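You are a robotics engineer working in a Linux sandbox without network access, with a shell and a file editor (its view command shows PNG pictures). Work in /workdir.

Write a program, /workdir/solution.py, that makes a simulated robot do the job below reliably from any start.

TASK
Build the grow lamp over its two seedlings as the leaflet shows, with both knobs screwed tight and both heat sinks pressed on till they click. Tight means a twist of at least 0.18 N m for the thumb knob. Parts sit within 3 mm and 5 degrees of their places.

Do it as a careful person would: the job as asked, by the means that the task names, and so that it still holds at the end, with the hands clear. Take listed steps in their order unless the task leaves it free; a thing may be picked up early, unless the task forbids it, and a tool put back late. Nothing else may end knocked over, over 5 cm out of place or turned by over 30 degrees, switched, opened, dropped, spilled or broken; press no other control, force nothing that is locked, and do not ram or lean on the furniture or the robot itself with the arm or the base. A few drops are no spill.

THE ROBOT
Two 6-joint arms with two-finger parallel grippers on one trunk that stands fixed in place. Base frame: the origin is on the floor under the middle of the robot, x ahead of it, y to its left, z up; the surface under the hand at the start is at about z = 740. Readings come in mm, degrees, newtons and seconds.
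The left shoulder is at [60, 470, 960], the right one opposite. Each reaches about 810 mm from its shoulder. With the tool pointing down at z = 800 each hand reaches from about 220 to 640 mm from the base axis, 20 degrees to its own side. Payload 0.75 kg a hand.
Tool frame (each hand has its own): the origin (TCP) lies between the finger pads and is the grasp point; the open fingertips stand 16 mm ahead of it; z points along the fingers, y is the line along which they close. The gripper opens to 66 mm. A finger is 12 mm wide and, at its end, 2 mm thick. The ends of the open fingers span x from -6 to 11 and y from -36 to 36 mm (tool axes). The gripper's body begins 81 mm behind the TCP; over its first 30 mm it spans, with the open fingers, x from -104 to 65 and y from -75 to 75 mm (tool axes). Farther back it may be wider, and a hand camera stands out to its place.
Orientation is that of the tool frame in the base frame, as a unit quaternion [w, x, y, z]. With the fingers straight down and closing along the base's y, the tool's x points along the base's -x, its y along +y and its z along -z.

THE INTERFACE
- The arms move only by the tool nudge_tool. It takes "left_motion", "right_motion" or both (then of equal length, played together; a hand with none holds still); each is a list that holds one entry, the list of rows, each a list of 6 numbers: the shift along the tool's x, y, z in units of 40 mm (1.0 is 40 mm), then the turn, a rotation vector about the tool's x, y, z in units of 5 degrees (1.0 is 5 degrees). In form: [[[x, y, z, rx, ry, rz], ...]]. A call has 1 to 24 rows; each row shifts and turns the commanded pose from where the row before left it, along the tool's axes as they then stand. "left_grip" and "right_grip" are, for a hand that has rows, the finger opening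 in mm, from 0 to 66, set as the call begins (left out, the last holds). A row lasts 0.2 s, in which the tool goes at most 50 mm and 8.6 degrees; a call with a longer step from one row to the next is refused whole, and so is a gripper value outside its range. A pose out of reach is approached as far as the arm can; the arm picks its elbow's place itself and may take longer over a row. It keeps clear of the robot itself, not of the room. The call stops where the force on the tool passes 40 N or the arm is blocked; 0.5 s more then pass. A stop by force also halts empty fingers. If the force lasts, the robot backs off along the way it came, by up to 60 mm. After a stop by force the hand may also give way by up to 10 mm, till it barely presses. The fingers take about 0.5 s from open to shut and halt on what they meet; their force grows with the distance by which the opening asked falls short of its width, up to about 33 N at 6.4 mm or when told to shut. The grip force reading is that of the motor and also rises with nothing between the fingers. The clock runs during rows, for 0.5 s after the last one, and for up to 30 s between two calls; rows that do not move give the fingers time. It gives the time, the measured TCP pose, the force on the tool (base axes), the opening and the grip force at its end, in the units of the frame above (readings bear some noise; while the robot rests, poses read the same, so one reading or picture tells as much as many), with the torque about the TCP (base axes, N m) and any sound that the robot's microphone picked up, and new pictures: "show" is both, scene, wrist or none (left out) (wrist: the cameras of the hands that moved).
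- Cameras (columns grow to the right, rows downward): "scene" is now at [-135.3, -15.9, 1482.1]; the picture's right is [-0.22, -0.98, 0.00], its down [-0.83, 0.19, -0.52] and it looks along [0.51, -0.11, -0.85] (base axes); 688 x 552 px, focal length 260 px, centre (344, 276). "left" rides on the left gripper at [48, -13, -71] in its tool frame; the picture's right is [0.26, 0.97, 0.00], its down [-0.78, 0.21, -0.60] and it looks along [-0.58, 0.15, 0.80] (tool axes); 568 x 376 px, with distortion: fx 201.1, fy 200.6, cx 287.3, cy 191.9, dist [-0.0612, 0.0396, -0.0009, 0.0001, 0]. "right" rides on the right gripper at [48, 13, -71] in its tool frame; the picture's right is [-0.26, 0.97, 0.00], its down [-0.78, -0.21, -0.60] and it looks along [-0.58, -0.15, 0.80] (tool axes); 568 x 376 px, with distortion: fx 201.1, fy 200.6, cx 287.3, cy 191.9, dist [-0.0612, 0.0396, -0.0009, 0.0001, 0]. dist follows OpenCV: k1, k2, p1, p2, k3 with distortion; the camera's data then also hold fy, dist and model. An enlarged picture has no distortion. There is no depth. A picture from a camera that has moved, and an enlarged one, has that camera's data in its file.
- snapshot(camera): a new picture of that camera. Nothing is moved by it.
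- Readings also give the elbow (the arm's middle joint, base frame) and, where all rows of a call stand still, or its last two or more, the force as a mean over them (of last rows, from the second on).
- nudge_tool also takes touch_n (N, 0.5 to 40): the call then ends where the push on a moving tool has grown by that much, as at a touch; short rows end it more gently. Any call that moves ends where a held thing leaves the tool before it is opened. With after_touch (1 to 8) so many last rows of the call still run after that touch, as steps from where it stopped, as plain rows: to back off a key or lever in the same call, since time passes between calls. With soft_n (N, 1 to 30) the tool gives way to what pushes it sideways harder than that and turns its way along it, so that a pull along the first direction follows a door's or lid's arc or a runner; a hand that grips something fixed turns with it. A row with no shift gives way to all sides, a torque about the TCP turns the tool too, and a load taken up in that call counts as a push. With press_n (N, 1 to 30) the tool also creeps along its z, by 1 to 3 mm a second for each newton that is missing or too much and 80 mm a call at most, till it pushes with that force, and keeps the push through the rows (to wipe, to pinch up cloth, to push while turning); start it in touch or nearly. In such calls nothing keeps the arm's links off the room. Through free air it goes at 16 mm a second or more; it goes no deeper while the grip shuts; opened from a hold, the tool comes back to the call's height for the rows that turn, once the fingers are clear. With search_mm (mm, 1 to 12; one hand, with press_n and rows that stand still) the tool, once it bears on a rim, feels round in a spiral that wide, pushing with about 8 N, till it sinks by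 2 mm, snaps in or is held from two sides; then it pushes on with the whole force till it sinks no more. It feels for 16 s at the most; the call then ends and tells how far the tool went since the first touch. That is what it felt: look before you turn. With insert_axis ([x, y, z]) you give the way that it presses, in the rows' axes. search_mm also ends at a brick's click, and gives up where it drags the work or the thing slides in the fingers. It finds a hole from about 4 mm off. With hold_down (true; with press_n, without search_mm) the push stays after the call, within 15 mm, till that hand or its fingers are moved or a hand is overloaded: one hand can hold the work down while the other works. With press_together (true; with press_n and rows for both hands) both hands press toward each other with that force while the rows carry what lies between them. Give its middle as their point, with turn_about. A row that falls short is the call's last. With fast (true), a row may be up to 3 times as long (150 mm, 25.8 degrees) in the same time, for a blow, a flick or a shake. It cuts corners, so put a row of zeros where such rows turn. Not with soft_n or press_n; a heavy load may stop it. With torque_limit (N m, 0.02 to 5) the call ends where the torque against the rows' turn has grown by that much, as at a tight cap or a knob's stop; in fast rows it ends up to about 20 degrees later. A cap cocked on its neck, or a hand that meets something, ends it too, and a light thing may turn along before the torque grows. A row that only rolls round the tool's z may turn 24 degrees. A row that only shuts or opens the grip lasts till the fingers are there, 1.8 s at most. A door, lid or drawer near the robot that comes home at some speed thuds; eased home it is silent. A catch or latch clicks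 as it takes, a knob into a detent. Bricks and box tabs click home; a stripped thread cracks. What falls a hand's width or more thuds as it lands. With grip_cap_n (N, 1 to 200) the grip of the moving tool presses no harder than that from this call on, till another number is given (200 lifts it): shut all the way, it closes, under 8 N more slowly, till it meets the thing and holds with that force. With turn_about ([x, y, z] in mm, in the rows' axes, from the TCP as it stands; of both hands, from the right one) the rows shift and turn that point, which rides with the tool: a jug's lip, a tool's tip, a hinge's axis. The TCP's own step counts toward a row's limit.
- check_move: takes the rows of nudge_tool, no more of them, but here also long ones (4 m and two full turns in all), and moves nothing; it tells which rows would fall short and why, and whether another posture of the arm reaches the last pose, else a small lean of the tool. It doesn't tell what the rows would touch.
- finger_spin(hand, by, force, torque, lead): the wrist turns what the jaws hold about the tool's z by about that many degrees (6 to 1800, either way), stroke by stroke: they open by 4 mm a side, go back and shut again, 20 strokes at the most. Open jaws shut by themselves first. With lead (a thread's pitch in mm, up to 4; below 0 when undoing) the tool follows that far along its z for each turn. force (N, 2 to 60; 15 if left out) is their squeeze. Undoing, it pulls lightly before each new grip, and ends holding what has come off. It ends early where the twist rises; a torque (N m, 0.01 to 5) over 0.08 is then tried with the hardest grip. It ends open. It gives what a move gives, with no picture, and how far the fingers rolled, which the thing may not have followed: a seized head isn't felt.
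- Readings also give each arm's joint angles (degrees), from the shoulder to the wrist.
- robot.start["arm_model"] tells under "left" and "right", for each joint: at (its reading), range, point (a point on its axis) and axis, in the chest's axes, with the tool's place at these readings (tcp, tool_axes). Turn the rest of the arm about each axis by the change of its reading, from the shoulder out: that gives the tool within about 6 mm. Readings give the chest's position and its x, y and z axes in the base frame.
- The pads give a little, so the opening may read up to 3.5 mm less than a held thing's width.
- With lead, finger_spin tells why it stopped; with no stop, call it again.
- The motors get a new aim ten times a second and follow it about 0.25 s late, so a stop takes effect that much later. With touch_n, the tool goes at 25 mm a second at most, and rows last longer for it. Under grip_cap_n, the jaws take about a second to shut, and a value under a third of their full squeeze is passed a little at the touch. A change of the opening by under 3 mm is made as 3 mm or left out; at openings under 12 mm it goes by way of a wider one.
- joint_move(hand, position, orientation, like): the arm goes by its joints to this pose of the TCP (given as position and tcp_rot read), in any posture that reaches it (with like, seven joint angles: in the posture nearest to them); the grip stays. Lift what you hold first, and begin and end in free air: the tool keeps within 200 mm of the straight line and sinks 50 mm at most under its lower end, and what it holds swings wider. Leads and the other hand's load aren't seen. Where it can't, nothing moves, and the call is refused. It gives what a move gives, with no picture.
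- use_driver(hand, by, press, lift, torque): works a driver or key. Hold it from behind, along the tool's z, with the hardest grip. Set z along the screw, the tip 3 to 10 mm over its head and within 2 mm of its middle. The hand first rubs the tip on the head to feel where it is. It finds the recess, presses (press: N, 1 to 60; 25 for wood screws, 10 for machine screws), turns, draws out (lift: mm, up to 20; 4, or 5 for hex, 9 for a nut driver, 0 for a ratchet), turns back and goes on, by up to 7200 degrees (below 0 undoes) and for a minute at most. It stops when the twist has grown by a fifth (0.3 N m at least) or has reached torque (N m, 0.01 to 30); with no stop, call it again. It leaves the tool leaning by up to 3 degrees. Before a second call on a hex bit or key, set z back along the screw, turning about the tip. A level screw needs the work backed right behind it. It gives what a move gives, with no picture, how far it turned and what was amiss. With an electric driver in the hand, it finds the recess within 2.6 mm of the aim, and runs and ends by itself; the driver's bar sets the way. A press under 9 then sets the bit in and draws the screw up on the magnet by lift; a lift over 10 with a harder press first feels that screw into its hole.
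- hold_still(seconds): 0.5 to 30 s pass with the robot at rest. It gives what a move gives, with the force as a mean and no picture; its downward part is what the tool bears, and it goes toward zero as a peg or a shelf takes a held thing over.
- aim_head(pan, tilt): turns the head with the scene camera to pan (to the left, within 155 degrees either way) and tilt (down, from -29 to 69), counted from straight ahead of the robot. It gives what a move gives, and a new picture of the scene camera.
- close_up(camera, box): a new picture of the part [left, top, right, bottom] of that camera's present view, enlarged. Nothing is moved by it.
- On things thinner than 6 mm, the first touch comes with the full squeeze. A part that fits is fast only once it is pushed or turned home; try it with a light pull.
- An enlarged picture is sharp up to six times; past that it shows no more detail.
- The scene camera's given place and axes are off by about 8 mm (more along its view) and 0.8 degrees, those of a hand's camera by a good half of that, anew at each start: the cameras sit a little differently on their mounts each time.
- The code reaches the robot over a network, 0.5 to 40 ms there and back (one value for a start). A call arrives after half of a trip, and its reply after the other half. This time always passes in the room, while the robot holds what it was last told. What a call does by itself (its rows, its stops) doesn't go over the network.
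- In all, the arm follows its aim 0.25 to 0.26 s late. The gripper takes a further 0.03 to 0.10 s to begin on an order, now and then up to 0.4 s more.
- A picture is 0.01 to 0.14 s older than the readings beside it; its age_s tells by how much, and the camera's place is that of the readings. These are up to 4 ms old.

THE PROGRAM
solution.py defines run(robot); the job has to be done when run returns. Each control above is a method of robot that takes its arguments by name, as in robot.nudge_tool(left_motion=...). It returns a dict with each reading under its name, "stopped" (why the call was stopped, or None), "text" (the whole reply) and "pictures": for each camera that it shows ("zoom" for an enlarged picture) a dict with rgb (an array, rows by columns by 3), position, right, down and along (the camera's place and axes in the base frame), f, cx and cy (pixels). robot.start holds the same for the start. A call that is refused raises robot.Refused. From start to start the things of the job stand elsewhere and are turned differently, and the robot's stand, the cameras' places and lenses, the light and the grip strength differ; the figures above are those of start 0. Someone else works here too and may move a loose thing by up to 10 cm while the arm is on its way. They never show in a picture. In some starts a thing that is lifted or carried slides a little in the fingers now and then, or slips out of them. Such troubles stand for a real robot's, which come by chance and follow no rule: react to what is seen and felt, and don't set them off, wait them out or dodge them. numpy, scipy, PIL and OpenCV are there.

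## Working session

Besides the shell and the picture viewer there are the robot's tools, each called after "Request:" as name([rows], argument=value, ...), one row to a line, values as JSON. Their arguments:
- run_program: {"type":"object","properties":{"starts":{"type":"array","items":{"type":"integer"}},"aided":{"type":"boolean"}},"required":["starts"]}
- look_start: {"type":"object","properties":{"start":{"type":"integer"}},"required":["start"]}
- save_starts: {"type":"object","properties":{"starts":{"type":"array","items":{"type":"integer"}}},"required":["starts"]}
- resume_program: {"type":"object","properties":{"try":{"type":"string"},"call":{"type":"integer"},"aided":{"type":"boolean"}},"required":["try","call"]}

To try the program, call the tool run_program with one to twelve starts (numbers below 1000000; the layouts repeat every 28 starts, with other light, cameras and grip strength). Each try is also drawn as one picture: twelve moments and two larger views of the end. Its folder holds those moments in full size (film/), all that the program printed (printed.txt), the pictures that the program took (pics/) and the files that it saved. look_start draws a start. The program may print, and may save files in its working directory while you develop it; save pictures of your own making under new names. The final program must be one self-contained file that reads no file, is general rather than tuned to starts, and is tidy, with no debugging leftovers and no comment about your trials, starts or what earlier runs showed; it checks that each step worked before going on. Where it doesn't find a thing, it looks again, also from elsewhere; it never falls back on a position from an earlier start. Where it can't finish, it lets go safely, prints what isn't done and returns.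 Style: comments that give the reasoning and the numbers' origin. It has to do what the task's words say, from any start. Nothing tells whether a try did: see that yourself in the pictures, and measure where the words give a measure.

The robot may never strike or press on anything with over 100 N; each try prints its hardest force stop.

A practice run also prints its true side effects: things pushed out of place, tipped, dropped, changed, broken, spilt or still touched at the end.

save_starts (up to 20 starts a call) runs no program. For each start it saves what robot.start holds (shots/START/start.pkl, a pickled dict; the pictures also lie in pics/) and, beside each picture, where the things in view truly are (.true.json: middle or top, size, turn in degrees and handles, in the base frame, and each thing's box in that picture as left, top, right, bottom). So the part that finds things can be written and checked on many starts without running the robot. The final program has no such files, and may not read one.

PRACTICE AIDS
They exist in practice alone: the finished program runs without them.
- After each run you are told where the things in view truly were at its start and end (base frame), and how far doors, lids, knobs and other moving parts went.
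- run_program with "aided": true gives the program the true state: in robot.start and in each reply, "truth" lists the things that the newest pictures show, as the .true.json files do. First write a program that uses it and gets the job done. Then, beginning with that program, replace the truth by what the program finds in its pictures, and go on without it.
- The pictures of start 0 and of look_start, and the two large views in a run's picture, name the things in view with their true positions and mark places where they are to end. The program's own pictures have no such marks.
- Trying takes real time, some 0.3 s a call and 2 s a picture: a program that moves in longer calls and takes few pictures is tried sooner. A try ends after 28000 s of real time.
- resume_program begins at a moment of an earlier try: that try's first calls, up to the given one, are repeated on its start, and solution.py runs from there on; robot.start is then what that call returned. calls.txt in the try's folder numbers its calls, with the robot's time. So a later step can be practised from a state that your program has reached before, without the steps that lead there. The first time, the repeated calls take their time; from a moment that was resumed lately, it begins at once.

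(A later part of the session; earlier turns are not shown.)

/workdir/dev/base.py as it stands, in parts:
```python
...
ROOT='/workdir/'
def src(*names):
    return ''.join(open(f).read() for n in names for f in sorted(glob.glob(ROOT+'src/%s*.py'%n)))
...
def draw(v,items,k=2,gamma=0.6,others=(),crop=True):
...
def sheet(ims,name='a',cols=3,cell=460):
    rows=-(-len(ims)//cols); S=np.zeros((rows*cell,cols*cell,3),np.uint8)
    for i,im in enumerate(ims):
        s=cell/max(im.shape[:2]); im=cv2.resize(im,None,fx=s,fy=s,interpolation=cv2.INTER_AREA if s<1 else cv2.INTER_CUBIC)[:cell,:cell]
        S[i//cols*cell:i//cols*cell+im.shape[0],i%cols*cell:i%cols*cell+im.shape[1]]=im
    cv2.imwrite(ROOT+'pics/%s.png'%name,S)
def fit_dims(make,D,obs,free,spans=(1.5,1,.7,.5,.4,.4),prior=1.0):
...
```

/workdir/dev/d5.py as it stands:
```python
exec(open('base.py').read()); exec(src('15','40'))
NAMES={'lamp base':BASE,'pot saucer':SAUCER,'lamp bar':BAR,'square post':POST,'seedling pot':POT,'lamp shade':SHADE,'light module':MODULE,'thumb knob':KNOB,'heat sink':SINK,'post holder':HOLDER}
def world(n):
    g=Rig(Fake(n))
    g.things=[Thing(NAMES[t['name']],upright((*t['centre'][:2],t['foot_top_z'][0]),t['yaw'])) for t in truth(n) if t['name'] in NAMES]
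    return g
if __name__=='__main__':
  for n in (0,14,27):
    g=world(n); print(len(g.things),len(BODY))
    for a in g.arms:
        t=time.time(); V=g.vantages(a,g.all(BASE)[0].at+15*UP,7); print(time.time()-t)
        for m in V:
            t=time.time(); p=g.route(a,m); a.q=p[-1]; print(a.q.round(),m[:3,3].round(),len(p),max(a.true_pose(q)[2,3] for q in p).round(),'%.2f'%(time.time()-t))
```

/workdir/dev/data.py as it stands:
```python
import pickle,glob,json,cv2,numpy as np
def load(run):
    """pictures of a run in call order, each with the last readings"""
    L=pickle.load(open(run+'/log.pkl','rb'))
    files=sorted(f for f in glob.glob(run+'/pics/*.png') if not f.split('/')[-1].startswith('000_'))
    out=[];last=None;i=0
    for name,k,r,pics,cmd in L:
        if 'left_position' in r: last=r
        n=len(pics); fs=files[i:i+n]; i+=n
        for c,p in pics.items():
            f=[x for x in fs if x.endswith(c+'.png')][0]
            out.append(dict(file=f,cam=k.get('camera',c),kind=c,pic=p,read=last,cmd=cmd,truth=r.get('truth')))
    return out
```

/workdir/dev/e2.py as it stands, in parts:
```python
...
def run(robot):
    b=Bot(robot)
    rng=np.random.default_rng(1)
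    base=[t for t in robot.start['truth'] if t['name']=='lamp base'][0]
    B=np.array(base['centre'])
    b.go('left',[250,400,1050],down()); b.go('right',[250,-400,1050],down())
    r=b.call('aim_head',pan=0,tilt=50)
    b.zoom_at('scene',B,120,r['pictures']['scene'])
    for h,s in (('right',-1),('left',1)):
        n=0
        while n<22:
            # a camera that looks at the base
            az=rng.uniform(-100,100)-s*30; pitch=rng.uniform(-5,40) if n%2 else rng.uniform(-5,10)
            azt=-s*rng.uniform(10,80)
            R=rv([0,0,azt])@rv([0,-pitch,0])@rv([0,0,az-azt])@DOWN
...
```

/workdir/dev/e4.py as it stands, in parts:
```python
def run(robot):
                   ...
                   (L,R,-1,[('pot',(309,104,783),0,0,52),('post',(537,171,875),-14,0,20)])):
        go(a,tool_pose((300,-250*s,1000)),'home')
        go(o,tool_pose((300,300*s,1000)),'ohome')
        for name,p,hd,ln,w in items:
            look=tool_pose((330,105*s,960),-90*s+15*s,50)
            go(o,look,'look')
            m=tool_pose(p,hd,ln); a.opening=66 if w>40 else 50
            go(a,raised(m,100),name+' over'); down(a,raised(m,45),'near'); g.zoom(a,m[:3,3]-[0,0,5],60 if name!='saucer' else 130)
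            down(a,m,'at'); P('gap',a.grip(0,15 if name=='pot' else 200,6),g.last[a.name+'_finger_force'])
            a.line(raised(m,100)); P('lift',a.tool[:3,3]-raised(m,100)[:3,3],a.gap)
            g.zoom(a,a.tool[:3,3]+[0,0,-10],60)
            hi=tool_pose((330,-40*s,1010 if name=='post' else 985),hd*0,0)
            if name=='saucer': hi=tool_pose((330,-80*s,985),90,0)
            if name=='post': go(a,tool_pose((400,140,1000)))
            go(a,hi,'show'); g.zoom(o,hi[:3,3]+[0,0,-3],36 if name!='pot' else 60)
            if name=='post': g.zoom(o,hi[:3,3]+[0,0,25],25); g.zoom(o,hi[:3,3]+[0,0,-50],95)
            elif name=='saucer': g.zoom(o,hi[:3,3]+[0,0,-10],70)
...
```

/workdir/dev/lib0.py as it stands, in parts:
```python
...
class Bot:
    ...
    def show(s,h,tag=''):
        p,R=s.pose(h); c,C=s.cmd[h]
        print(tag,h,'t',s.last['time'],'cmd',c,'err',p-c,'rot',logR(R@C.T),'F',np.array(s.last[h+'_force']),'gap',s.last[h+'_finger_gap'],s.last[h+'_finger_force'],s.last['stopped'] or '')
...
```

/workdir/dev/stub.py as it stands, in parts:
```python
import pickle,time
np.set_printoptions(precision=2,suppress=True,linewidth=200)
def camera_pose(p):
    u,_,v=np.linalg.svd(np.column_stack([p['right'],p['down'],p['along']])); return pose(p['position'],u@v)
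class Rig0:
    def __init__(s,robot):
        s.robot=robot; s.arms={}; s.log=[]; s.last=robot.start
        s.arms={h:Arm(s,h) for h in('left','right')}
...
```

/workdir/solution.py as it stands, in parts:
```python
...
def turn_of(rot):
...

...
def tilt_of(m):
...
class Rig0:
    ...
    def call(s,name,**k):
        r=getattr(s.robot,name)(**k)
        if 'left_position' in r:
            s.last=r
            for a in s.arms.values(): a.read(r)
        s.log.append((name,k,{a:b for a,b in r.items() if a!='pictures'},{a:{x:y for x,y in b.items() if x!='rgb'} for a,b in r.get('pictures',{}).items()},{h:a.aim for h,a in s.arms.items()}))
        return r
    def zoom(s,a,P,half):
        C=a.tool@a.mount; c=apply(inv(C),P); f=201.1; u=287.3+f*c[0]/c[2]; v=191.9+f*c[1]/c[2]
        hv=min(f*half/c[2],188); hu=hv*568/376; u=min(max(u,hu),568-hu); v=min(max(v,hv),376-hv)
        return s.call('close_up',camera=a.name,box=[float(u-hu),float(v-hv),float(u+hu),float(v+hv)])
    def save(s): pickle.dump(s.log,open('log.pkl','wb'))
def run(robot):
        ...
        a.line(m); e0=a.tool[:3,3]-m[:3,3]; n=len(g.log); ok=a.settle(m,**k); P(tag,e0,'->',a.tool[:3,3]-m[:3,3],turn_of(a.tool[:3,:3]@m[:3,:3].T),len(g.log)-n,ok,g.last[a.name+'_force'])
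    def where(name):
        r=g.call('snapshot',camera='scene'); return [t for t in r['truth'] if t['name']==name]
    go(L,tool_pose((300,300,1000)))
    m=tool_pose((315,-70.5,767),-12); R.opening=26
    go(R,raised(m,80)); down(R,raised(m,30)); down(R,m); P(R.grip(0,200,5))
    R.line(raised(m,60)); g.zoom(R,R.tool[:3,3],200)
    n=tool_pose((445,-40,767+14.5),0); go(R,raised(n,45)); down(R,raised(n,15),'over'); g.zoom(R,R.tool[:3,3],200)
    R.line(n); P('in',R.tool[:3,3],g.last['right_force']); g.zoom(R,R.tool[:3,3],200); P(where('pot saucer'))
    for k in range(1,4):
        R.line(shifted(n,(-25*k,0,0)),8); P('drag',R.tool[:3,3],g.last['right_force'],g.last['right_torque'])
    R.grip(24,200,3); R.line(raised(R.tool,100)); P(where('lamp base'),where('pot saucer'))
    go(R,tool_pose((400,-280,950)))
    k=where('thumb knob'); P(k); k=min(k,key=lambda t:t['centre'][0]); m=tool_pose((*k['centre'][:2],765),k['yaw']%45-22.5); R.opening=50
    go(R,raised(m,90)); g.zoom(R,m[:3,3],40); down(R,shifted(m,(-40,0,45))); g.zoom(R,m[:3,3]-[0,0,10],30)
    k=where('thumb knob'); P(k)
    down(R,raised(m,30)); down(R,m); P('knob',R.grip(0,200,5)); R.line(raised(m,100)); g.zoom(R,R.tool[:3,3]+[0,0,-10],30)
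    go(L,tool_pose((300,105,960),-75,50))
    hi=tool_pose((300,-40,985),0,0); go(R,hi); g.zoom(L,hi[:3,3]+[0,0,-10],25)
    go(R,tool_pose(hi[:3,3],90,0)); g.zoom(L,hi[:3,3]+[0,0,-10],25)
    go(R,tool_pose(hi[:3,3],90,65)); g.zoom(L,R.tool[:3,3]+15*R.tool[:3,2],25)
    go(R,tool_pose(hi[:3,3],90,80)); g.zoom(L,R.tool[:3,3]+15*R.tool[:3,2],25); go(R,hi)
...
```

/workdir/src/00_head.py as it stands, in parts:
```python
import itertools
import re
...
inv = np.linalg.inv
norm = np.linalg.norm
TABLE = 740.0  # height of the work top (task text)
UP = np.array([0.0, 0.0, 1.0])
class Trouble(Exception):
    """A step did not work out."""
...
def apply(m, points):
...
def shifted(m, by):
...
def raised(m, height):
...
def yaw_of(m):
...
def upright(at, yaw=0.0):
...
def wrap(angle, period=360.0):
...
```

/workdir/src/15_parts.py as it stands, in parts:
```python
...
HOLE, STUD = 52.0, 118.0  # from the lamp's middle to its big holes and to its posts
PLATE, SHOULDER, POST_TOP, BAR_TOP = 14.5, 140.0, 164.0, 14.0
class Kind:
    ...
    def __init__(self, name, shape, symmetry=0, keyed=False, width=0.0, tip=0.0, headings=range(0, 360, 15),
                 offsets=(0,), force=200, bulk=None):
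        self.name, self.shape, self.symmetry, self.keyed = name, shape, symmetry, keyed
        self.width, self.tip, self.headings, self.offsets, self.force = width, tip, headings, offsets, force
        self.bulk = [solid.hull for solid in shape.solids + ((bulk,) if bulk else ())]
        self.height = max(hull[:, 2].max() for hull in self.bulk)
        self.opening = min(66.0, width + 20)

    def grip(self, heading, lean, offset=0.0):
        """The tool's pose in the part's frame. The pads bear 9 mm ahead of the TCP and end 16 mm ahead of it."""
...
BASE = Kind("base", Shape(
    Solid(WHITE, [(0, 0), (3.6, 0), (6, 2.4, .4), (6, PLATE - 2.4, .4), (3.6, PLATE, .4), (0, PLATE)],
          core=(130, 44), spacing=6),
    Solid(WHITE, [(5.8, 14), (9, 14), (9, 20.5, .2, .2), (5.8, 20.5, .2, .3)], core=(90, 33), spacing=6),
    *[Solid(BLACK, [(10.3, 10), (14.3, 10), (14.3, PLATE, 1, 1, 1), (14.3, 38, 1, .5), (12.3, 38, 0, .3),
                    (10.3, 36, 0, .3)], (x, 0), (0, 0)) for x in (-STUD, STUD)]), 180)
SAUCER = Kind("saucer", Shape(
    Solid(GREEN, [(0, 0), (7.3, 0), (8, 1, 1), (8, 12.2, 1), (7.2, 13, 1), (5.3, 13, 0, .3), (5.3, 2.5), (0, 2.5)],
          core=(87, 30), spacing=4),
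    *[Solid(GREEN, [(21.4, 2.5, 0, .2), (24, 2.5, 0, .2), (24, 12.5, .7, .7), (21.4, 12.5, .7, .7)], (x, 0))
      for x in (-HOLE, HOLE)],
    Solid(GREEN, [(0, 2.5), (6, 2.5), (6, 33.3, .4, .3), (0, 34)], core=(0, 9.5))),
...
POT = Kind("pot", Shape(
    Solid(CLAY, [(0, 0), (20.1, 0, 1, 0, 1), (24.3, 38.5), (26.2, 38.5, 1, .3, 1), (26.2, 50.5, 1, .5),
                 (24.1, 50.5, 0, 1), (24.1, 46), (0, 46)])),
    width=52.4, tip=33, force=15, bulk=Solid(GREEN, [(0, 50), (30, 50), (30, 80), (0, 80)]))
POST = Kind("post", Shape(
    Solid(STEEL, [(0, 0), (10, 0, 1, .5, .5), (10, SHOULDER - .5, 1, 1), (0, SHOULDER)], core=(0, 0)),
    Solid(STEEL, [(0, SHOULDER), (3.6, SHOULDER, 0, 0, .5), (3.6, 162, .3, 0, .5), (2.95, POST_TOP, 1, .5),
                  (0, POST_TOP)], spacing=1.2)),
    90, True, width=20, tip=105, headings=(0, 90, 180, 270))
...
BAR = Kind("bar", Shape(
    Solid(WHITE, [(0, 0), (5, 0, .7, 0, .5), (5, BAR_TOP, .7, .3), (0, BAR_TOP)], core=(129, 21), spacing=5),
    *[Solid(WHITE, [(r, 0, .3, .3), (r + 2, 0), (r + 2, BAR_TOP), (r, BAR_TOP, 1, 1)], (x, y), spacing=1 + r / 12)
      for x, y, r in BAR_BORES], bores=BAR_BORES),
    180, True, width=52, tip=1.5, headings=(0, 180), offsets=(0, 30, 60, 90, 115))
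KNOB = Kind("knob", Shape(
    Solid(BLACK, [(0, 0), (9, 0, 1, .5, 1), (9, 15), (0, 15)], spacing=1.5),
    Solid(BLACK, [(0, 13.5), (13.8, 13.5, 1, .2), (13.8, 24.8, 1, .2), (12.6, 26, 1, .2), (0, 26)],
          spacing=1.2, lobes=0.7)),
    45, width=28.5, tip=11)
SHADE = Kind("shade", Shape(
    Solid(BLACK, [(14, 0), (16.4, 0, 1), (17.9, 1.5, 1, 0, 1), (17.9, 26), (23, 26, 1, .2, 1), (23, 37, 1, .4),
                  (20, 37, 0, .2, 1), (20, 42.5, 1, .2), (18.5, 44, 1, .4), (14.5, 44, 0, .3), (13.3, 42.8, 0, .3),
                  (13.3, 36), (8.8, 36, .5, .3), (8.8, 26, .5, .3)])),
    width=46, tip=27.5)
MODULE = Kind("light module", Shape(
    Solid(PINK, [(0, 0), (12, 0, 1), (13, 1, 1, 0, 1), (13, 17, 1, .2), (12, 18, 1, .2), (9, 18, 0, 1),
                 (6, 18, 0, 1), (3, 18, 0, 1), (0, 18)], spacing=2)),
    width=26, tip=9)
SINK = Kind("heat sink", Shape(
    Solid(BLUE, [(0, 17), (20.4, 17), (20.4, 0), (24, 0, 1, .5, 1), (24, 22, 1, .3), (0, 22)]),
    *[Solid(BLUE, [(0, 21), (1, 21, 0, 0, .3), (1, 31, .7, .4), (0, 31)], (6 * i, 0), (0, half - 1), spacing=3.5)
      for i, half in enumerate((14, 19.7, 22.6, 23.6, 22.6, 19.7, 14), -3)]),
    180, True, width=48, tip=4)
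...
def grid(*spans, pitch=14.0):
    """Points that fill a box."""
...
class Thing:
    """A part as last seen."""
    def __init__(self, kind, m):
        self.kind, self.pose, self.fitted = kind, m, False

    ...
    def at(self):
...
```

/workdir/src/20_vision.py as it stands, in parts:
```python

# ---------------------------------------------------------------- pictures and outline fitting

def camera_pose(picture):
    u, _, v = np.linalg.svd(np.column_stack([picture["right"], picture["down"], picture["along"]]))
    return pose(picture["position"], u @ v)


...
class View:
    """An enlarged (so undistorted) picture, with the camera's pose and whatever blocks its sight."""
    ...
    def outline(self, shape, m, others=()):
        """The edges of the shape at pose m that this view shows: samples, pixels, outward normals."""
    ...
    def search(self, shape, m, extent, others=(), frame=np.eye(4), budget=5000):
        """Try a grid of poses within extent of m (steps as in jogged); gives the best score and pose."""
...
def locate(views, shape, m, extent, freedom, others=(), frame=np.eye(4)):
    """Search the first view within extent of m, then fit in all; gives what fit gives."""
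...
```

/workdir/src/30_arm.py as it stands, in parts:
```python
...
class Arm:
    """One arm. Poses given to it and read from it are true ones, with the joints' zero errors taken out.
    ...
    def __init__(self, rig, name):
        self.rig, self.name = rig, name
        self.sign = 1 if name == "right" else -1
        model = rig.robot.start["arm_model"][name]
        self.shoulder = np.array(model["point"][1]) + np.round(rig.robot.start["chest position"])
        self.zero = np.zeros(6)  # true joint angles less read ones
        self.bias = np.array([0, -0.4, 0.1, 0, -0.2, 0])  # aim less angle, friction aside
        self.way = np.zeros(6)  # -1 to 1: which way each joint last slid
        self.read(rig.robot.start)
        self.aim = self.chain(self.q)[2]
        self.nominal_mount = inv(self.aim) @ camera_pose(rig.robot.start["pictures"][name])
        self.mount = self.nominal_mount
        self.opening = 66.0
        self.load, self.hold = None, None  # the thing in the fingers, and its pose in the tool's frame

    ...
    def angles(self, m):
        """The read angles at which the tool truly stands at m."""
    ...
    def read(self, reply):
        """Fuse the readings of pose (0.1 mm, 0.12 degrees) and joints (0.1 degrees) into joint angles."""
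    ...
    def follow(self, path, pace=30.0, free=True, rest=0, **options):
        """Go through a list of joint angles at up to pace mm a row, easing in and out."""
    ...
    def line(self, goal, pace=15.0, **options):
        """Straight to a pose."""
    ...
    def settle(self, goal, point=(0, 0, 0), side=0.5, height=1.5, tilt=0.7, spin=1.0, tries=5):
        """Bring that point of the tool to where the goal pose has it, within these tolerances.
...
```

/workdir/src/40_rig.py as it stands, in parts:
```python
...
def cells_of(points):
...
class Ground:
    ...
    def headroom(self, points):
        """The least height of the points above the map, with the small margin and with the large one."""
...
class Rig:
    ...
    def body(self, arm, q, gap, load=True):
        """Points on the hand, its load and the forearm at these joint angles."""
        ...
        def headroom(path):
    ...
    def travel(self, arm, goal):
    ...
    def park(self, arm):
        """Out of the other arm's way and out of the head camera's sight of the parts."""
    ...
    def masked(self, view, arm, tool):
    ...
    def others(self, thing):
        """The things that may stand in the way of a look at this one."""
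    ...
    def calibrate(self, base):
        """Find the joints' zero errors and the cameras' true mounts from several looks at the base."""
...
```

```bash
cd /workdir && cat > src/50_handling.py <<'EOF'


# ---------------------------------------------------------------- planning grips

LEANS = range(0, 50, 5)


class Place:
    """Where a part goes: a point in the frame of the thing that carries it (none: a spot on the table).

    depth is how far the part travels from first meeting its carrier till it is seated.
    """

    def __init__(self, carrier, at, depth=0.0, yaw=0.0):
        self.carrier, self.at, self.depth, self.yaw = carrier, np.array(at, float), depth, yaw
        self.marks = [carrier] if carrier else []

    @property
    def pose(self):
        if not self.carrier:
            return upright(self.at, self.yaw)
        return upright(apply(self.carrier.pose, self.at), yaw_of(self.carrier.pose))

    def focus(self, mark):
        """The point of that mark that matters for this place."""
        return raised(self.pose, self.depth)[:3, 3]


class Studs(Place):
    """The bar's place, given by the tips of the two studs."""

    def __init__(self, posts):
        super().__init__(posts[0], (0, 0, 0), POST_TOP - SHOULDER)
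        self.marks = posts

    @property
    def pose(self):
        a, b = (self.focus(post) for post in self.marks)
        return upright((a + b) / 2 - self.depth * UP, np.degrees(np.arctan2(*(a - b)[1::-1])))

    def focus(self, mark):
        return apply(mark.pose, (0, 0, POST_TOP))


def standing(m):
    return upright(m[:3, 3], yaw_of(m))


def hover_of(kind):
    """How far above the grip the open fingers are clear of the part."""
    return kind.height - kind.tip + 12


class Planner(Rig):
    """Chooses arm and grip for each move of a part."""

    def grips(self, arm, kind, m, ground, rise):
        """The cost of each grip (heading, lean, offset) that is possible on a part at m and rise above it."""
        costs = {}
        for grip in itertools.product(kind.headings, LEANS, kind.offsets):
            tool = standing(m) @ kind.grip(*grip)
            slack = arm.slack(tool)
            if slack < 0 or arm.slack(raised(tool, rise)) < 0:
                continue
            q = arm.angles(tool)
            near, wide = ground.headroom(self.body(arm, q, kind.opening, load=False))
            if near > 0:
                costs[grip] = (grip[1] / 15 + grip[2] / 25 + 2 * (wide < 0) + max(0, 1 - slack / 12)
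                               + abs(q[5]) / 120 + abs(q[3]) / 40)
        return costs

    def strokes(self, arm, m, costs):
        """For a knob at m: how far each of these grips can be turned clockwise, in whole lobes."""
        spans = {}
        for heading, lean, offset in costs:
            roll, span = arm.angles(standing(m) @ KNOB.grip(heading, lean))[5], 0
            while span < 270 and ((heading - span - 15) % 360, lean, offset) in costs:
                roll, before = arm.angles(standing(m) @ KNOB.grip(heading - span - 15, lean))[5], roll
                if abs(roll - before) > 90:
                    break
                span += 15
            spans[heading, lean, offset] = span // 45 * 45
        return spans

    def endings(self, arm, thing, place):
        """The cost of each grip with which the thing can be put in that place."""
        kind = thing.kind
        costs = self.grips(arm, kind, place.pose, self.ground(thing), max(hover_of(kind), place.depth + 20))
        if kind is KNOB and place.carrier:
            spans = self.strokes(arm, place.pose, costs)
            costs = {grip: 0.2 * costs[grip] + grip[1] / 4 + 500 / spans[grip] for grip in costs if spans[grip]}
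        return costs

    @staticmethod
    def pair(kind, first, second):
        """The cheapest two grips that are the same on the part, up to its symmetry: cost, first, second."""
        best = {}
        for grip in sorted(second, key=second.get, reverse=True):
            best[grip[0] % kind.symmetry if kind.keyed else 0, *grip[1:]] = grip
        pairs = [(grip, best.get((grip[0] % kind.symmetry if kind.keyed else 0, *grip[1:]))) for grip in first]
        return min([(first[a] + second[b], a, b) for a, b in pairs if b], default=(np.inf, None, None))

    def spots(self, thing):
        """Bare spots of the table near the middle, where a part can wait for the other arm."""
        bare = ndimage.distance_transform_edt(self.ground(thing).tops < TABLE + 1) * CELL
        bare = np.minimum(bare, self.table_edge)
        radius = norm(thing.kind.shape.hull[:, :2], axis=1).max()
        points = grid((220, 520), (-200, 200), pitch=20)
        room = bare[tuple(cells_of(points).T)] - radius
        found = []
        for i in np.argsort(np.abs(points[:, 1]) + points[:, 0] - 4 * np.minimum(room, 35)):
            if room[i] > 12 and all(norm(points[i] - other) > 45 for other in found):
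                found.append(points[i])
        return [(*point, TABLE) for point in found[:8]]

    def plan(self, thing, place):
        """The cheapest next move of the thing towards its place: cost, arm, grip, where to, grip there."""
        kind, ground = thing.kind, self.ground(thing)
        starts = {arm: self.grips(arm, kind, thing.pose, ground, hover_of(kind)) for arm in self.arms}
        ends = {arm: self.endings(arm, thing, place) for arm in self.arms}
        moves = [(cost, arm, a, place, b) for arm in self.arms for cost, a, b in [self.pair(kind, starts[arm], ends[arm])]]
        # Setting a part down on the way costs time and is one more chance for a slip.
        least = 6 + sum(min([np.inf] + [c for costs in side.values() for c in costs.values()]) for side in (starts, ends))
        if kind not in (BAR, SAUCER) and min(move[0] for move in moves) > least + 2:
            loose = copy.copy(kind)
            loose.headings = range(0, 360, 15)
            for spot in self.spots(thing):
                there = {arm: self.grips(arm, loose, pose(spot), ground, hover_of(kind)) for arm in self.arms}
                for yaw, first, second in itertools.product(range(0, kind.symmetry if kind.keyed else 1, 15),
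                                                            self.arms, self.arms):
                    turned = [{((heading - yaw) % 360, *rest): cost for (heading, *rest), cost in there[arm].items()}
                              for arm in (first, second)]
                    cost, a, b = self.pair(kind, starts[first], turned[0])
                    cost += 6 + self.pair(kind, turned[1], ends[second])[0]
                    moves.append((cost, first, a, Place(None, spot, yaw=yaw), b))
        return min(moves, key=lambda move: move[0])


# ---------------------------------------------------------------- picking and placing

class Handler(Planner):
    """Picks parts up and puts them in their places, looking before and after each contact."""

    def sight(self, arm, thing, reach=8.0, spin=8.0, sink=3.0, tilt=0.7):
        """Look at a thing that should be within reach mm and spin degrees of its pose; tells whether it is."""
        kind = thing.kind
        view = self.view(arm, apply(thing.pose, kind.shape.hull), reach + 3)
        spin = min(spin, kind.symmetry / 2)
        m, share, _ = locate([view], kind.shape, thing.pose, (reach, reach, sink, 0, 0, spin),
                             (5, 5, sink / 2, tilt, tilt, 5 if spin else 0.01), self.others(thing))
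        if share > SEEN:
            thing.pose = m
        return share > SEEN

    def sight_load(self, arm):
        """Measure how the load lies in the fingers; it may have slid or swung between the pads."""
        thing, kind = arm.load, arm.load.kind
        view = self.view(arm, apply(thing.pose, kind.shape.hull), 5)
        m = view.tool @ arm.hold
        pads = inv(m) @ upright(apply(view.tool, (0, 0, 9)), yaw_of(view.tool))
        spin = 10 if kind in (KNOB, SINK) else 0
        for extent in ((3, 1, 2, 0, 3, spin), (9, 1, 9, 0, 15, spin)):
            found, share, _ = locate([view], kind.shape, m, extent, (3, 1.5, 3, 1, 5, 3 if kind.symmetry else .01),
                                     frame=pads)
            if share > SEEN:
                arm.hold = inv(view.tool) @ found
                thing.pose = found
                return
        raise Trouble(f"the {kind.name} is not seen in the fingers")

    def pick(self, arm, thing, grip):
        """Take the thing with that grip. Gives False, with nothing touched, if it stands otherwise than planned."""
        kind, planned = thing.kind, thing.pose
        arm.opening = kind.opening
        self.travel(arm, raised(standing(planned) @ kind.grip(*grip), hover_of(kind)))
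        if not self.sight(arm, thing, spin=8 if thing.measured else 90):
            self.find_again(arm, thing)
            return False
        thing.measured = True
        if not kind.keyed:
            turned = wrap(yaw_of(thing.pose) - yaw_of(planned))
            grip = (grip[0] - turned, *grip[1:])
        elif abs(wrap(yaw_of(thing.pose) - yaw_of(planned))) > 6:
            return False
        tool = standing(thing.pose) @ kind.grip(*grip)
        if min(arm.slack(tool), arm.slack(raised(tool, hover_of(kind)))) < -2:
            return False
        arm.line(raised(tool, hover_of(kind) - 6))
        arm.settle(raised(tool, hover_of(kind) - 8), side=1.5, height=4, tilt=1.5, spin=2)
        arm.line(raised(tool, 4), 10, free=False)
        if arm.tool[2, 3] > tool[2, 3] + 8:
            arm.line(raised(tool, hover_of(kind)), free=False)
            raise Trouble(f"the fingers met something over the {kind.name}")
        arm.settle(tool, side=1.0, height=0.8, tilt=1.0, spin=1.5)
        gap = arm.grip(0, kind.force, 4)
        if not kind.width - 4.5 < gap < kind.width + 2:
            self.let_go(arm, kind)
            raise Trouble(f"the fingers shut to {gap} mm on the {kind.name}")
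        # The fingers centre the part between them.
        arm.load, arm.hold = thing, inv(arm.tool) @ thing.pose
        arm.hold[1, 3] -= apply(arm.hold, inv(thing.pose)[:3] @ np.append(tool[:3, 3], 1))[1]
        arm.line(raised(arm.tool, 30), 10, free=False)
        return True

    def let_go(self, arm, kind):
        """Ease off, open, and rise clear of the part."""
        arm.follow([arm.q], free=False)
        arm.load = None
        arm.grip(kind.opening, rows=2)
        arm.line(raised(arm.tool, hover_of(kind)), 12)

    def peek(self, arm, place, tool):
        """A pose near the place from which the camera best sees it past the load."""
        ground, thing, best = self.ground(), arm.load, (-np.inf, raised(tool, place.depth + 15))
        lens = self.robot.start["pictures"][arm.name]
        level = upright((0, 0, 0), yaw_of(tool))
        for ahead, aside, above in itertools.product((-25, 0, 25), (-50, -25, 0, 25, 50), (15, 35)):
            m = shifted(tool, apply(level, (ahead, aside, place.depth + above)))
            if arm.slack(m) < 0 or ground.headroom(self.body(arm, arm.angles(m), arm.gap))[0] < 8:
                continue
            view, seen = self.masked(View(lens, m @ arm.mount), arm, m), []
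            for mark in place.marks:
                edges = view.outline(mark.kind.shape, mark.pose, [(thing.kind.shape, m @ arm.hold)])[0]
                near = norm(apply(mark.pose, edges.at) - place.focus(mark), axis=1) < thing.kind.surround
                seen.append(np.log(1 + edges.weight[near].sum()))
            best = max(best, (sum(seen) - norm([ahead, aside, above]) / 250, m), key=lambda option: option[0])
        return best[1]

    def sight_place(self, arm, place):
        """Measure the place with the camera that measures the load, so that their errors cancel."""
        radius = arm.load.kind.surround
        for mark in place.marks:
            hull = apply(mark.pose, mark.kind.shape.hull)
            view = self.view(arm, hull[norm(hull - place.focus(mark), axis=1) < radius], 5)
            frame = inv(mark.pose) @ upright(place.focus(mark), yaw_of(mark.pose))
            spin = 1 if mark.kind.symmetry else 0.01
            m, share, _ = locate([view], mark.kind.shape, mark.pose, (4, 4, 2, 0, 0, 0), (3, 3, 1.5, .4, .4, spin),
                                 self.others(mark), frame)
            if share < SEEN:
                raise Trouble(f"the {mark.kind.name} is not seen where it should be")
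            mark.pose = m

    def put(self, arm, place, grip):
        """Bring the load into its place, with that grip's heading; it is still held afterwards."""
        kind = arm.load.kind
        # The load's turn at its place follows from how it lies in the fingers.
        turned = wrap(grip[0] + yaw_of(place.pose) + 180 - yaw_of(arm.tool) + yaw_of(arm.load.pose) - yaw_of(place.pose))
        turned = np.round(turned / kind.symmetry) * kind.symmetry if kind.keyed and place.carrier else turned

        def seated():
            return place.pose @ upright((0, 0, 0), turned) @ inv(arm.hold)

        for attempt in range(9):
            if attempt % 3 == 0:
                self.travel(arm, self.peek(arm, place, seated()))
                self.check_load(arm)
                self.sight_load(arm)
                self.sight_place(arm, place)
            if self.lower(arm, place, seated()):
                return
        raise Trouble(f"the {kind.name} does not go in")

    def check_load(self, arm):
        if arm.gap < arm.load.kind.width - 6:
            thing, arm.load = arm.load, None
            raise Trouble(f"the {thing.kind.name} slipped out of the fingers")

    def lower(self, arm, place, tool):
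        """One try at entering the place; tells whether the load went down to its seat."""
        kind, foot = arm.load.kind, arm.hold[:3, 3]
        # A turn counts by how far it moves the part's ends.
        spin = np.degrees(0.4 / max(kind.shape.high[0], 15))
        arm.line(raised(tool, place.depth + 9))
        arm.line(raised(tool, place.depth + 5))
        arm.settle(raised(tool, place.depth + 2.5), foot, 0.4, 1.2, 0.7, spin)
        for height in sorted({max(place.depth - 6, -1), max(place.depth - 15, -1), -1}, reverse=True):
            arm.line(raised(tool, height), 3, free=False)
            if apply(arm.tool, foot)[2] - apply(tool, foot)[2] > max(height, 0) + 2.5:
                arm.line(raised(arm.tool, place.depth + 5 + tool[2, 3] - arm.tool[2, 3]), 6, free=False)
                return False
        return True
EOF
sed -i 's/^import itertools/import copy\nimport itertools/' src/00_head.py
python3 - <<'EOF'
s=open('/workdir/src/15_parts.py').read()
s=s.replace("        self.opening = min(66.0, width + 20)\n","        self.opening = min(66.0, width + 20)\n        self.surround = 35 if name == \"bar\" else shape.high[0] * 1.25 + 15  # how much round its place is looked at\n")
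s=s.replace("self.kind, self.pose, self.fitted = kind, m, False","self.kind, self.pose = kind, m\n        self.measured = self.fitted = False  # seen by a hand's camera; built in")
open('/workdir/src/15_parts.py','w').write(s)
s=open('/workdir/src/20_vision.py').read()
s=s.replace("def camera_pose(picture):","SEEN = 0.45  # the share of an outline that must lie on edges; a wrong match gets about 0.3\n\n\ndef camera_pose(picture):")
open('/workdir/src/20_vision.py','w').write(s)
EOF
cat > dev/d6.py <<'EOF'
exec(open('d5.py').read().split("if __name__")[0]); exec(src('50')); Rig=Handler
def fake_clutter(g):
    B=g.all(BASE)[0]; X,Y=np.meshgrid(*[MAP_CORNER[i]+CELL*np.arange(MAP_SIZE[i]) for i in(0,1)],indexing='ij')
    g.clutter[np.hypot(X-B.at[0]-40,Y-B.at[1]+450)<60]=840
    g.table_edge=np.maximum(X-(B.at[0]-175),0)
for n in map(int,sys.argv[1:]):
    g=world(n); fake_clutter(g); B=g.all(BASE)[0]; o='%2d '%n; t0=time.time()
    def do(kind,place):
        global o
        T=[t for t in g.all(kind) if not t.fitted]
        if not T: o+=' NONE'; return Thing(kind,place.pose)
        (c,a,g1,p,g2),t=min(((g.plan(t,place),t) for t in T),key=lambda x:x[0][0])
        if c==np.inf: o+=' %s:XXX'%kind.name[:3]
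        else:
            o+=' %s:%s%d'%(kind.name[:3],a.name[0],g1[1])+('@%d'%g1[2] if g1[2] else '')
            if p is not place:
                t.pose=p.pose@upright((0,0,0),g2[0]-g1[0]); c,a,g1,p,g2=g.plan(t,place); o+='>%s%d'%(a.name[0],g1[1])+('' if p is place else '!')
            if kind is KNOB: o+='/%d'%g.strokes(a,place.pose,g.grips(a,kind,place.pose,g.ground(t),30))[g2]
        t.pose=place.pose; t.fitted=True; return t
    S=do(SAUCER,Place(B,(0,0,PLATE),6))
    for s in(1,-1): do(POT,Place(S,(s*HOLE,0,2.5),10))
    P=[do(POST,Place(B,(s*STUD,0,PLATE),23.5)) for s in(1,-1)]
    R=do(BAR,Studs(P))
    for s in(1,-1): do(KNOB,Place(R,(s*STUD,0,14),10))
    H=[do(SHADE,Place(R,(s*HOLE,0,-12),26)) for s in(1,-1)]
    for h in H: do(MODULE,Place(h,(0,0,36),8))
    for h in H: do(SINK,Place(h,(0,0,37),17))
    print(o,'%.0fs'%(time.time()-t0),flush=True)
EOF
cd dev && (python3 d6.py $(seq 0 13) > /tmp/a.txt 2>&1 & python3 d6.py $(seq 14 27) > /tmp/b.txt 2>&1; wait; cat /tmp/a.txt /tmp/b.txt)
```

```text
 0  sau:r0 pot:r10 pot:l10 pos:l0>r0 pos:l20 bar:r10@90 kno:r0/270 kno:r0>l0/270 sha:r0 sha:r20 lig:r0 lig:l15 hea:r0 hea:r25 7s
 1  sau:l0 pot:l5 pot:l25 pos:l30 pos:l0 bar:l10@90 kno:r10/90 kno:r30>l0/270 sha:r20 sha:r45 lig:l15 lig:l35 hea:l15 hea:r0>l20 7s
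 2  sau:r0 pot:r15 pot:l0 pos:l0>r0 pos:l5 bar:l25@90 kno:r0/270 kno:r0>l0/270 sha:r0 sha:r20 lig:r0 lig:l10 hea:r0 hea:r30 8s
 3  sau:l0 pot:l0 pot:l0 pos:l15 pos:l0 bar:l10 kno:r10/90 kno:r30>l0/270 sha:l10 sha:r0>l5 lig:l0 lig:l0 hea:r25 hea:r15>l0 8s
 4  sau:l0 pot:l0 pot:l10 pos:l15 pos:l0 bar:l10 kno:r20/90 kno:r25>l0/270 sha:r30 sha:l35 lig:l5 lig:l25 hea:l5 hea:r15>l0 7s
 5  sau:r0 pot:r0 pot:l15 pos:l0>r0 pos:l5 bar:r30 kno:r0/270 kno:r0>l15/135 sha:r0 sha:r10 lig:r0 lig:l20 hea:r5 hea:r10 10s
 6  sau:l0 pot:l0 pot:l0 pos:l15 pos:l0 bar:l20@115 kno:r15/90 kno:r30>l0/270 sha:l0 sha:r0>l0 lig:l5 lig:l35 hea:l15 hea:l25 7s
 7  sau:r0 pot:l20 pot:l0 pos:l5>r0 pos:l20 bar:r20@90 kno:r0/270 kno:r0>l0/270 sha:r0 sha:r20 lig:r0 lig:r20 hea:r0 hea:r20 9s
 8  sau:l5 pot:l15 pot:l0 pos:l0>r0 pos:l5 bar:r35@60 kno:r0/270 kno:r5>l0/270 sha:r10 sha:r30 lig:l25 lig:r40 hea:r10 hea:l25 8s
 9  sau:l0 pot:l5 pot:l0 pos:l30 pos:l0 bar:l30@60 kno:r30/90 kno:r0>l0/270 sha:r35 sha:r30>l0 lig:l15 lig:r40>l0 hea:l20 hea:r15>l10 9s
10  sau:r0 pot:l25 pot:l5 pos:l0>r0 pos:l10 bar:r20@60 kno:r0/270 kno:r0>l0/270 sha:r0 sha:r20 lig:r0 lig:l15 hea:r0 hea:r20 9s
11  sau:r0 pot:l25 pot:l0 pos:l0>r0 pos:l10 bar:l35@30 kno:r0/270 kno:XXX sha:r0 sha:r25 lig:r20 lig:l35 hea:r0 hea:r20 7s
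12  sau:l0 pot:l15 pot:l15 pos:l45 pos:l5 bar:l20@115 kno:r20/90 kno:r25>l0/270 sha:r30 sha:r15>l10 lig:l20 lig:r0>l0 hea:r30 hea:r0>l10 9s
13  sau:r0 pot:r25 pot:l15 pos:l0>r0 pos:l10 bar:r25@30 kno:r0/270 kno:r15>l10/135 sha:r0 sha:r10 lig:r0 lig:r10 hea:r0 hea:r10 9s
14  sau:l0 pot:l5 pot:l0 pos:l30 pos:l0 bar:XXX kno:r35/90 kno:r20>l0/270 sha:r40 sha:r5>l0 lig:l10 lig:l0 hea:l30 hea:l30 6s
15  sau:l5 pot:l15 pot:l0 pos:l0>r0 pos:l0 bar:l15@90 kno:r0/270 kno:r0>l0/270 sha:r5 sha:r35 lig:r20 lig:l5 hea:r5 hea:r30 8s
16  sau:l0 pot:l5 pot:l0 pos:l30 pos:l15 bar:l25 kno:r0/270 kno:r5>l0/270 sha:r15 sha:r35 lig:l15 lig:l25 hea:r15 hea:l30 6s
17  sau:l0 pot:l15 pot:l10 pos:l40 pos:l0 bar:r30@60 kno:r0/270 kno:r0>l0/270 sha:r10 sha:r35 lig:l20 lig:r35 hea:r15 hea:r35 5s
18  sau:l5 pot:l15 pot:l0 pos:l0>r0 pos:l5 bar:l30 kno:r0/270 kno:r5>l0/270 sha:r10 sha:r30 lig:r10 lig:l5 hea:r10 hea:r35 7s
19  sau:r0 pot:l25 pot:l5 pos:l20>r0 pos:l35 bar:r15@90 kno:r0/270 kno:r0>l0/270 sha:r0 sha:r20 lig:r0 lig:l35 hea:r5 hea:r25 8s
20  sau:l20 pot:l25 pot:XXX pos:l0>r0 pos:l5 bar:XXX kno:r5/135 kno:r25>l0/270 sha:r15 sha:r35 lig:r15 lig:l10 hea:r15 hea:r35 7s
21  sau:r0 pot:l20 pot:l0 pos:l0>r0 pos:l0 bar:l20@60 kno:r0/270 kno:XXX sha:r0 sha:r20 lig:r0 lig:r20 hea:r0 hea:r45 7s
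22  sau:l0 pot:l0 pot:l0 pos:l25 pos:l0 bar:l15@90 kno:r15/90 kno:r0>l0/270 sha:r25 sha:r0>l0 lig:r25 lig:r40>l0 hea:l10 hea:l25 9s
23  sau:l0 pot:l10 pot:l0 pos:l35 pos:l0 bar:l25@115 kno:r0/270 kno:r35>l0/270 sha:r15 sha:r35 lig:r15 lig:l0 hea:r15 hea:r35 7s
24  sau:l0 pot:l0 pot:l0 pos:l10 pos:l0 bar:l10 kno:r20/135 kno:r0>l0/270 sha:r25 sha:r0>l0 lig:r25 lig:l35 hea:l5 hea:r0>l0 9s
25  sau:r0 pot:r10 pot:l30 pos:l0>r0 pos:l25 bar:l30@115 kno:r0/270 kno:r25/135 sha:r0 sha:r0 lig:r0 lig:r40 hea:r0 hea:r0 8s
26  sau:l0 pot:l0 pot:l0 pos:l15 pos:l0 bar:l10@115 kno:r15/90 kno:r20>l0/270 sha:l20 sha:l30 lig:l5 lig:r0>l0 hea:l5 hea:r0>l0 9s
27  sau:r20 pot:r40 pot:l30 pos:l15>r10 pos:l35 bar:XXX kno:r10/90 kno:r35>l25/45 sha:r15 sha:r35 lig:r20 lig:l35 hea:r20 hea:r35 6s
```

```bash
cd /workdir && cat > src/60_job.py <<'EOF'


# ---------------------------------------------------------------- the job

class Builder(Handler):
    """Builds the lamp in the leaflet's order."""

    def mount(self, kind, place):
        """Fit one of the loose parts of this kind in the place, and check that it sits there."""
        for _ in range(10):
            loose = [thing for thing in self.all(kind) if not thing.fitted]
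            (cost, arm, grip, target, end), thing = min(((self.plan(thing, place), thing) for thing in loose),
                                                        key=lambda option: option[0][0])
            if cost == np.inf:
                raise Trouble(f"no grip reaches the {kind.name}")
            if not self.pick(arm, thing, grip):
                continue
            self.put(arm, target, end)
            self.let_go(arm, kind)
            if self.sits(arm, thing, target) and target is place:
                thing.fitted = True
                return thing
        raise Trouble(f"the {kind.name} is not in its place")

    def sits(self, arm, thing, place):
        if not self.sight(arm, thing, reach=4, spin=4, sink=6, tilt=3):
            raise Trouble(f"the {thing.kind.name} is not seen at its place")
        miss = inv(place.pose) @ thing.pose
        return norm(miss[:3, 3]) < 2.5 and tilt_of(miss) < 4

    def build(self):
        base = self.all(BASE)[0]
        sides = (1, -1)
        saucer = self.mount(SAUCER, Place(base, (0, 0, PLATE), 6))
        for side in sides:
            self.mount(POT, Place(saucer, (side * HOLE, 0, 2.5), 10))
        posts = [self.mount(POST, Place(base, (side * STUD, 0, PLATE), 38 - PLATE)) for side in sides]
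        bar = self.mount(BAR, Studs(posts))
EOF
cat > dev/wrap.py <<'EOF'


# ================================================================ development wrapper
import pickle, time, base64, zlib, traceback, functools
np.set_printoptions(precision=2, suppress=True, linewidth=220)
KINDS={k.name:k for k in (BASE,SAUCER,BAR,POST,POT,SHADE,MODULE,KNOB,SINK,HOLDER)}
NAMES={'lamp base':BASE,'pot saucer':SAUCER,'lamp bar':BAR,'square post':POST,'seedling pot':POT,'lamp shade':SHADE,'light module':MODULE,'thumb knob':KNOB,'heat sink':SINK,'post holder':HOLDER}
class DEV: out=None; n=0; t=0; depth=0; fits=[]; g=None; done=[]; log=[]; last=None; truth=None; pics=0
def P(*a): print('%4d %5.0f '%(DEV.n,DEV.t)+'  '*DEV.depth+' '.join(map(str,a)),file=DEV.out,flush=True)
def v6(m): return np.r_[m[:3,3],turn_of(m[:3,:3])]
def kname(shape): return next((k.name for k in KINDS.values() if k.shape is shape),'?')
def brief(x):
    if isinstance(x,Arm): return x.name[0].upper()
    if isinstance(x,Thing): return '%s%s'%(x.kind.name,x.at.round().astype(int))
    if isinstance(x,Kind): return x.name
    if isinstance(x,Place): return ('place' if x.carrier else 'spot')+str(x.pose[:3,3].round().astype(int))
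    if isinstance(x,np.ndarray) and x.shape==(4,4): return str(x[:3,3].round(1))
    if isinstance(x,(tuple,list)): return '('+','.join(map(brief,x))+')'
    if isinstance(x,float): return '%.2f'%x
    return str(x)
def traced(cls,name,inline=False):
    f=getattr(cls,name)
    @functools.wraps(f)
    def w(self,*a,**k):
        if not inline: P(name,*map(brief,a))
        DEV.depth+=1
        try: r=f(self,*a,**k)
        except Trouble as e:
            if not hasattr(e,'told'): e.told=1; P('TROUBLE',e)
            raise
        finally: DEV.depth-=1
        if inline: P(name,*map(brief,a),'->',brief(r))
        elif r is False: P('-> False')
        return r
    setattr(cls,name,w)
_call=Rig.call
def call(self,name,**k):
    DEV.n+=1; r=_call(self,name,**k)
    if 'time' in r: DEV.t=r['time']
    if 'left_position' in r: DEV.last=r
    DEV.log.append((name,k,{a:b for a,b in r.items() if a!='pictures'},[(a.q.copy(),a.aim) for a in self.arms]))
    extra=[l for l in r.get('text','').split('\n') if re.search('sound|reach|left the',l) and 'none' not in l.lower()]
    if r.get('stopped') or extra: P('!!',name,r.get('stopped'),extra)
    return r
Rig.call=call
_fit=fit
def fit(views,shape,start,freedom,spans=(2.5,1.5,1.,.7),others=(),prior=None,frame=np.eye(4)):
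    r=_fit(views,shape,start,freedom,spans,others,prior,frame); ref=getattr(DEV,'ref',None); ref=start if ref is None else ref
    i=len(DEV.fits); v=views[0]
    if hasattr(v,'tool'):
        P('fit#%d %s %.2f'%(i,kname(shape),r[1]),r[0][:3,3],'yaw %.1f tilt %.1f'%(yaw_of(r[0]),tilt_of(r[0])),'d',v6(inv(ref@frame)@r[0]@frame).round(1))
        DEV.fits.append(dict(n=DEV.n,png=cv2.imencode('.png',v.rgb)[1],blocked=cv2.imencode('.png',v.blocked)[1],f=v.f,middle=v.middle,camera=v.camera,tool=v.tool,kind=kname(shape),ref=ref,start=start,args=getattr(DEV,'args',None),freedom=freedom,others=[(kname(s),m) for s,m in others],frame=frame,result=r))
    return r
_locate=locate
def locate(views,shape,m,extent,*a,**k):
    DEV.ref=m; DEV.args=extent
    try: return _locate(views,shape,m,extent,*a,**k)
    finally: DEV.ref=DEV.args=None
_line,_settle,_grip=Arm.line,Arm.settle,Arm.grip
def line(self,goal,*a,**k):
    r=_line(self,goal,*a,**k); p=self.hold[:3,3] if self.load else np.zeros(3)
    if VERBOSE: P('line z%.1f'%goal[2,3],'err',apply(self.tool,p)-apply(goal,p),turn_of(self.tool[:3,:3]@goal[:3,:3].T),'F',DEV.last[self.name+'_force'],self.gap)
    return r
def settle(self,goal,point=(0,0,0),*a,**k):
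    n=DEV.n; r=_settle(self,goal,point,*a,**k)
    if VERBOSE: P('settle %d'%(DEV.n-n),'err',apply(self.tool,point)-apply(goal,point),turn_of(self.tool[:3,:3]@goal[:3,:3].T))
    return r
def grip(self,*a,**k):
    r=_grip(self,*a,**k)
    if VERBOSE: P('grip',a,r,DEV.last[self.name+'_finger_force'])
    return r
Arm.line,Arm.settle,Arm.grip=line,settle,grip
for n_ in TRACED:
    if hasattr(Builder,n_): traced(Builder,n_)
for n_ in ('plan','sits'): traced(Builder,n_,True)
def state(g):
    return dict(n=DEV.n,things=[{**t.__dict__,'kind':t.kind.name} for t in g.things],done=list(DEV.done),
        rig={k:v for k,v in g.__dict__.items() if k not in('robot','arms','things')},
        arms=[{**{k:v for k,v in a.__dict__.items() if k!='rig'},'load':g.things.index(a.load) if a.load else None} for a in g.arms])
def checkpoint(g,tag):
    open('cp_%s.bin'%tag,'wb').write(zlib.compress(pickle.dumps(state(g)))); P('CHECKPOINT',tag,'call',DEV.n)
def restore(robot,s):
    g=Builder.__new__(Builder); g.robot=robot; g.__dict__.update(s['rig']); g.things=[]; g.arms=[]
    for d in s['things']:
        t=Thing.__new__(Thing); t.__dict__.update(d); t.kind=KINDS[d['kind']]; g.things.append(t)
    for d in s['arms']:
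        a=Arm.__new__(Arm); a.__dict__.update(d); a.rig=g; a.load=None if d['load'] is None else g.things[d['load']]; g.arms.append(a)
    DEV.n=s['n']; DEV.replay=list(s['done']); DEV.done=list(s['done']); DEV.last=robot.start
    return g
_mount=Builder.mount
def mount(self,kind,*a,**k):
    if getattr(DEV,'replay',None): return self.things[DEV.replay.pop(0)]
    if len(DEV.done)>=STOP_AFTER: raise StopIteration
    t=_mount(self,kind,*a,**k); DEV.done.append(self.things.index(t)); checkpoint(self,len(DEV.done)); return t
Builder.mount=mount
def true_things(g):
    r=g.call('snapshot',camera='scene'); return r.get('truth') or []
def run(robot):
    DEV.out=open('out.txt','w'); DEV.n=0; DEV.fits=[]; DEV.done=[]; DEV.log=[]; DEV.depth=0; DEV.replay=None; t0=time.process_time()
    try:
        if STATE: g=restore(robot,pickle.loads(zlib.decompress(base64.b64decode(STATE))))
        else:
            g=Builder(robot); begin(g); checkpoint(g,0)
        DEV.g=g; experiment(g)
    except StopIteration: pass
    except Exception as e:
        P('END',traceback.format_exc() if not isinstance(e,Trouble) else e); print('FAILED',repr(e))
    finally:
        P('cpu %.0f'%(time.process_time()-t0)); pickle.dump(DEV.fits,open('fits.pkl','wb')); pickle.dump(DEV.log,open('log.pkl','wb')); DEV.out.close()
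def begin(g):
    T=g.robot.start['truth']
    g.things=[Thing(NAMES[t['name']],upright((*t['centre'][:2],t['foot_top_z'][0]),t['yaw'])) for t in T if t['name'] in NAMES]
    B=g.all(BASE)[0]; X,Y=np.meshgrid(*[MAP_CORNER[i]+CELL*np.arange(MAP_SIZE[i]) for i in(0,1)],indexing='ij')
    g.clutter[np.hypot(X-B.at[0]-40,Y-B.at[1]+450)<60]=840; g.table_edge=np.maximum(X-(B.at[0]-175),0)
    for a in g.arms: g.park(a)
    g.call('aim_head',pan=0,tilt=48)
    for box in((130,130,370,322),(318,130,558,322),(224,130,464,322)): g.call('close_up',camera='scene',box=list(box))
    d=g.calibrate(B); P('base',v6(B.pose))
    for a in g.arms: P(a.name,a.zero,v6(a.mount@inv(a.nominal_mount)))
def experiment(g): g.build()
EOF
cat > build.sh <<'EOF'
#!/bin/bash
# build.sh [final] | [-s checkpoint.bin] [-n stop_after] [-q] [extra.py]
cd /workdir
if [ "$1" = final ]; then cat src/*.py > solution.py; exit; fi
S=""; N=99; V=True; X=""
while [ $# -gt 0 ]; do case $1 in -s) S=$(base64 -w0 $2); python3 -c "import pickle,zlib;print('resume at call',pickle.loads(zlib.decompress(open('$2','rb').read()))['n'])"; shift;; -n) N=$2; shift;; -q) V=False;; *) X=$1;; esac; shift; done
{ cat src/*.py; echo; echo "STATE='$S'; STOP_AFTER=$N; VERBOSE=$V; TRACED='mount pick put lower let_go find_again calibrate screw press draw_nearer recover survey set_upright'.split()"; cat dev/wrap.py $X; } > solution.py
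python3 -c "exec(open('solution.py').read())"
EOF
chmod +x build.sh
python3 - <<'EOF'
s=open('/workdir/src/30_arm.py').read()
s=s.replace('''        self.nominal_mount = inv(self.aim) @ camera_pose(rig.robot.start["pictures"][name])''','''        self.lens = rig.robot.start["pictures"][name]
        self.nominal_mount = inv(self.aim) @ camera_pose(self.lens)''')
open('/workdir/src/30_arm.py','w').write(s)
for f in('40_rig','50_handling'):
    s=open('/workdir/src/%s.py'%f).read().replace('self.robot.start["pictures"][arm.name]','arm.lens'); open('/workdir/src/%s.py'%f,'w').write(s)
s=open('/workdir/dev/wrap.py').read()
s=s.replace("arms=[{**{k:v for k,v in a.__dict__.items() if k!='rig'},","arms=[{**{k:v for k,v in a.__dict__.items() if k!='rig'},'lens':{**a.lens,'rgb':0*a.lens['rgb']},")
open('/workdir/dev/wrap.py','w').write(s)
EOF
cat > dev/show.py <<'EOF'
# show.py run i j k... : overlays of fits
exec(open('/workdir/dev/base.py').read()); exec(src('15'))
KINDS={k.name:k for k in (BASE,SAUCER,BAR,POST,POT,SHADE,MODULE,KNOB,SINK,HOLDER)}
def rundir(r): return sorted(glob.glob(ROOT+'runs/%s*'%r))[0]
def fits(run): return pickle.load(open(rundir(run)+'/fits.pkl','rb'))
def view_of(d):
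    v=View(dict(rgb=cv2.imdecode(d['png'],1),f=d['f'],cx=d['middle'][0]+.5,cy=d['middle'][1]+.5),d['camera']); v.blocked=cv2.imdecode(d['blocked'],0); v.tool=d['tool']; return v
def others_of(d): return [(KINDS[k].shape,m) for k,m in d['others']]
def picture(d,m=None,label='',crop=False):
    im=draw(view_of(d),[(KINDS[d['kind']].shape,d['result'][0] if m is None else m)],2,.6,others_of(d),crop); cv2.putText(im,label,(5,30),0,1,(0,0,255),2); return im
def grid_sheet(ims,cols=3,w=500,name='a'):
    h=w*376//568; S=np.zeros((-(-len(ims)//cols)*h,cols*w,3),np.uint8)
    for i,im in enumerate(ims):
        s=min(w/im.shape[1],h/im.shape[0]); im=cv2.resize(im,None,fx=s,fy=s,interpolation=cv2.INTER_AREA)[:h,:w]; S[i//cols*h:i//cols*h+im.shape[0],i%cols*w:i%cols*w+im.shape[1]]=im
    cv2.imwrite(ROOT+'pics/%s.png'%name,S)
if __name__=='__main__':
    F=fits(sys.argv[1]); I=list(map(int,sys.argv[2:])); ims=[picture(F[i],label='%d %.2f'%(i,F[i]['result'][1])) for i in I]
    grid_sheet(ims,*((2,720) if len(I)<=4 else (3,500)))
EOF
./build.sh
```

```text
(no output)
```

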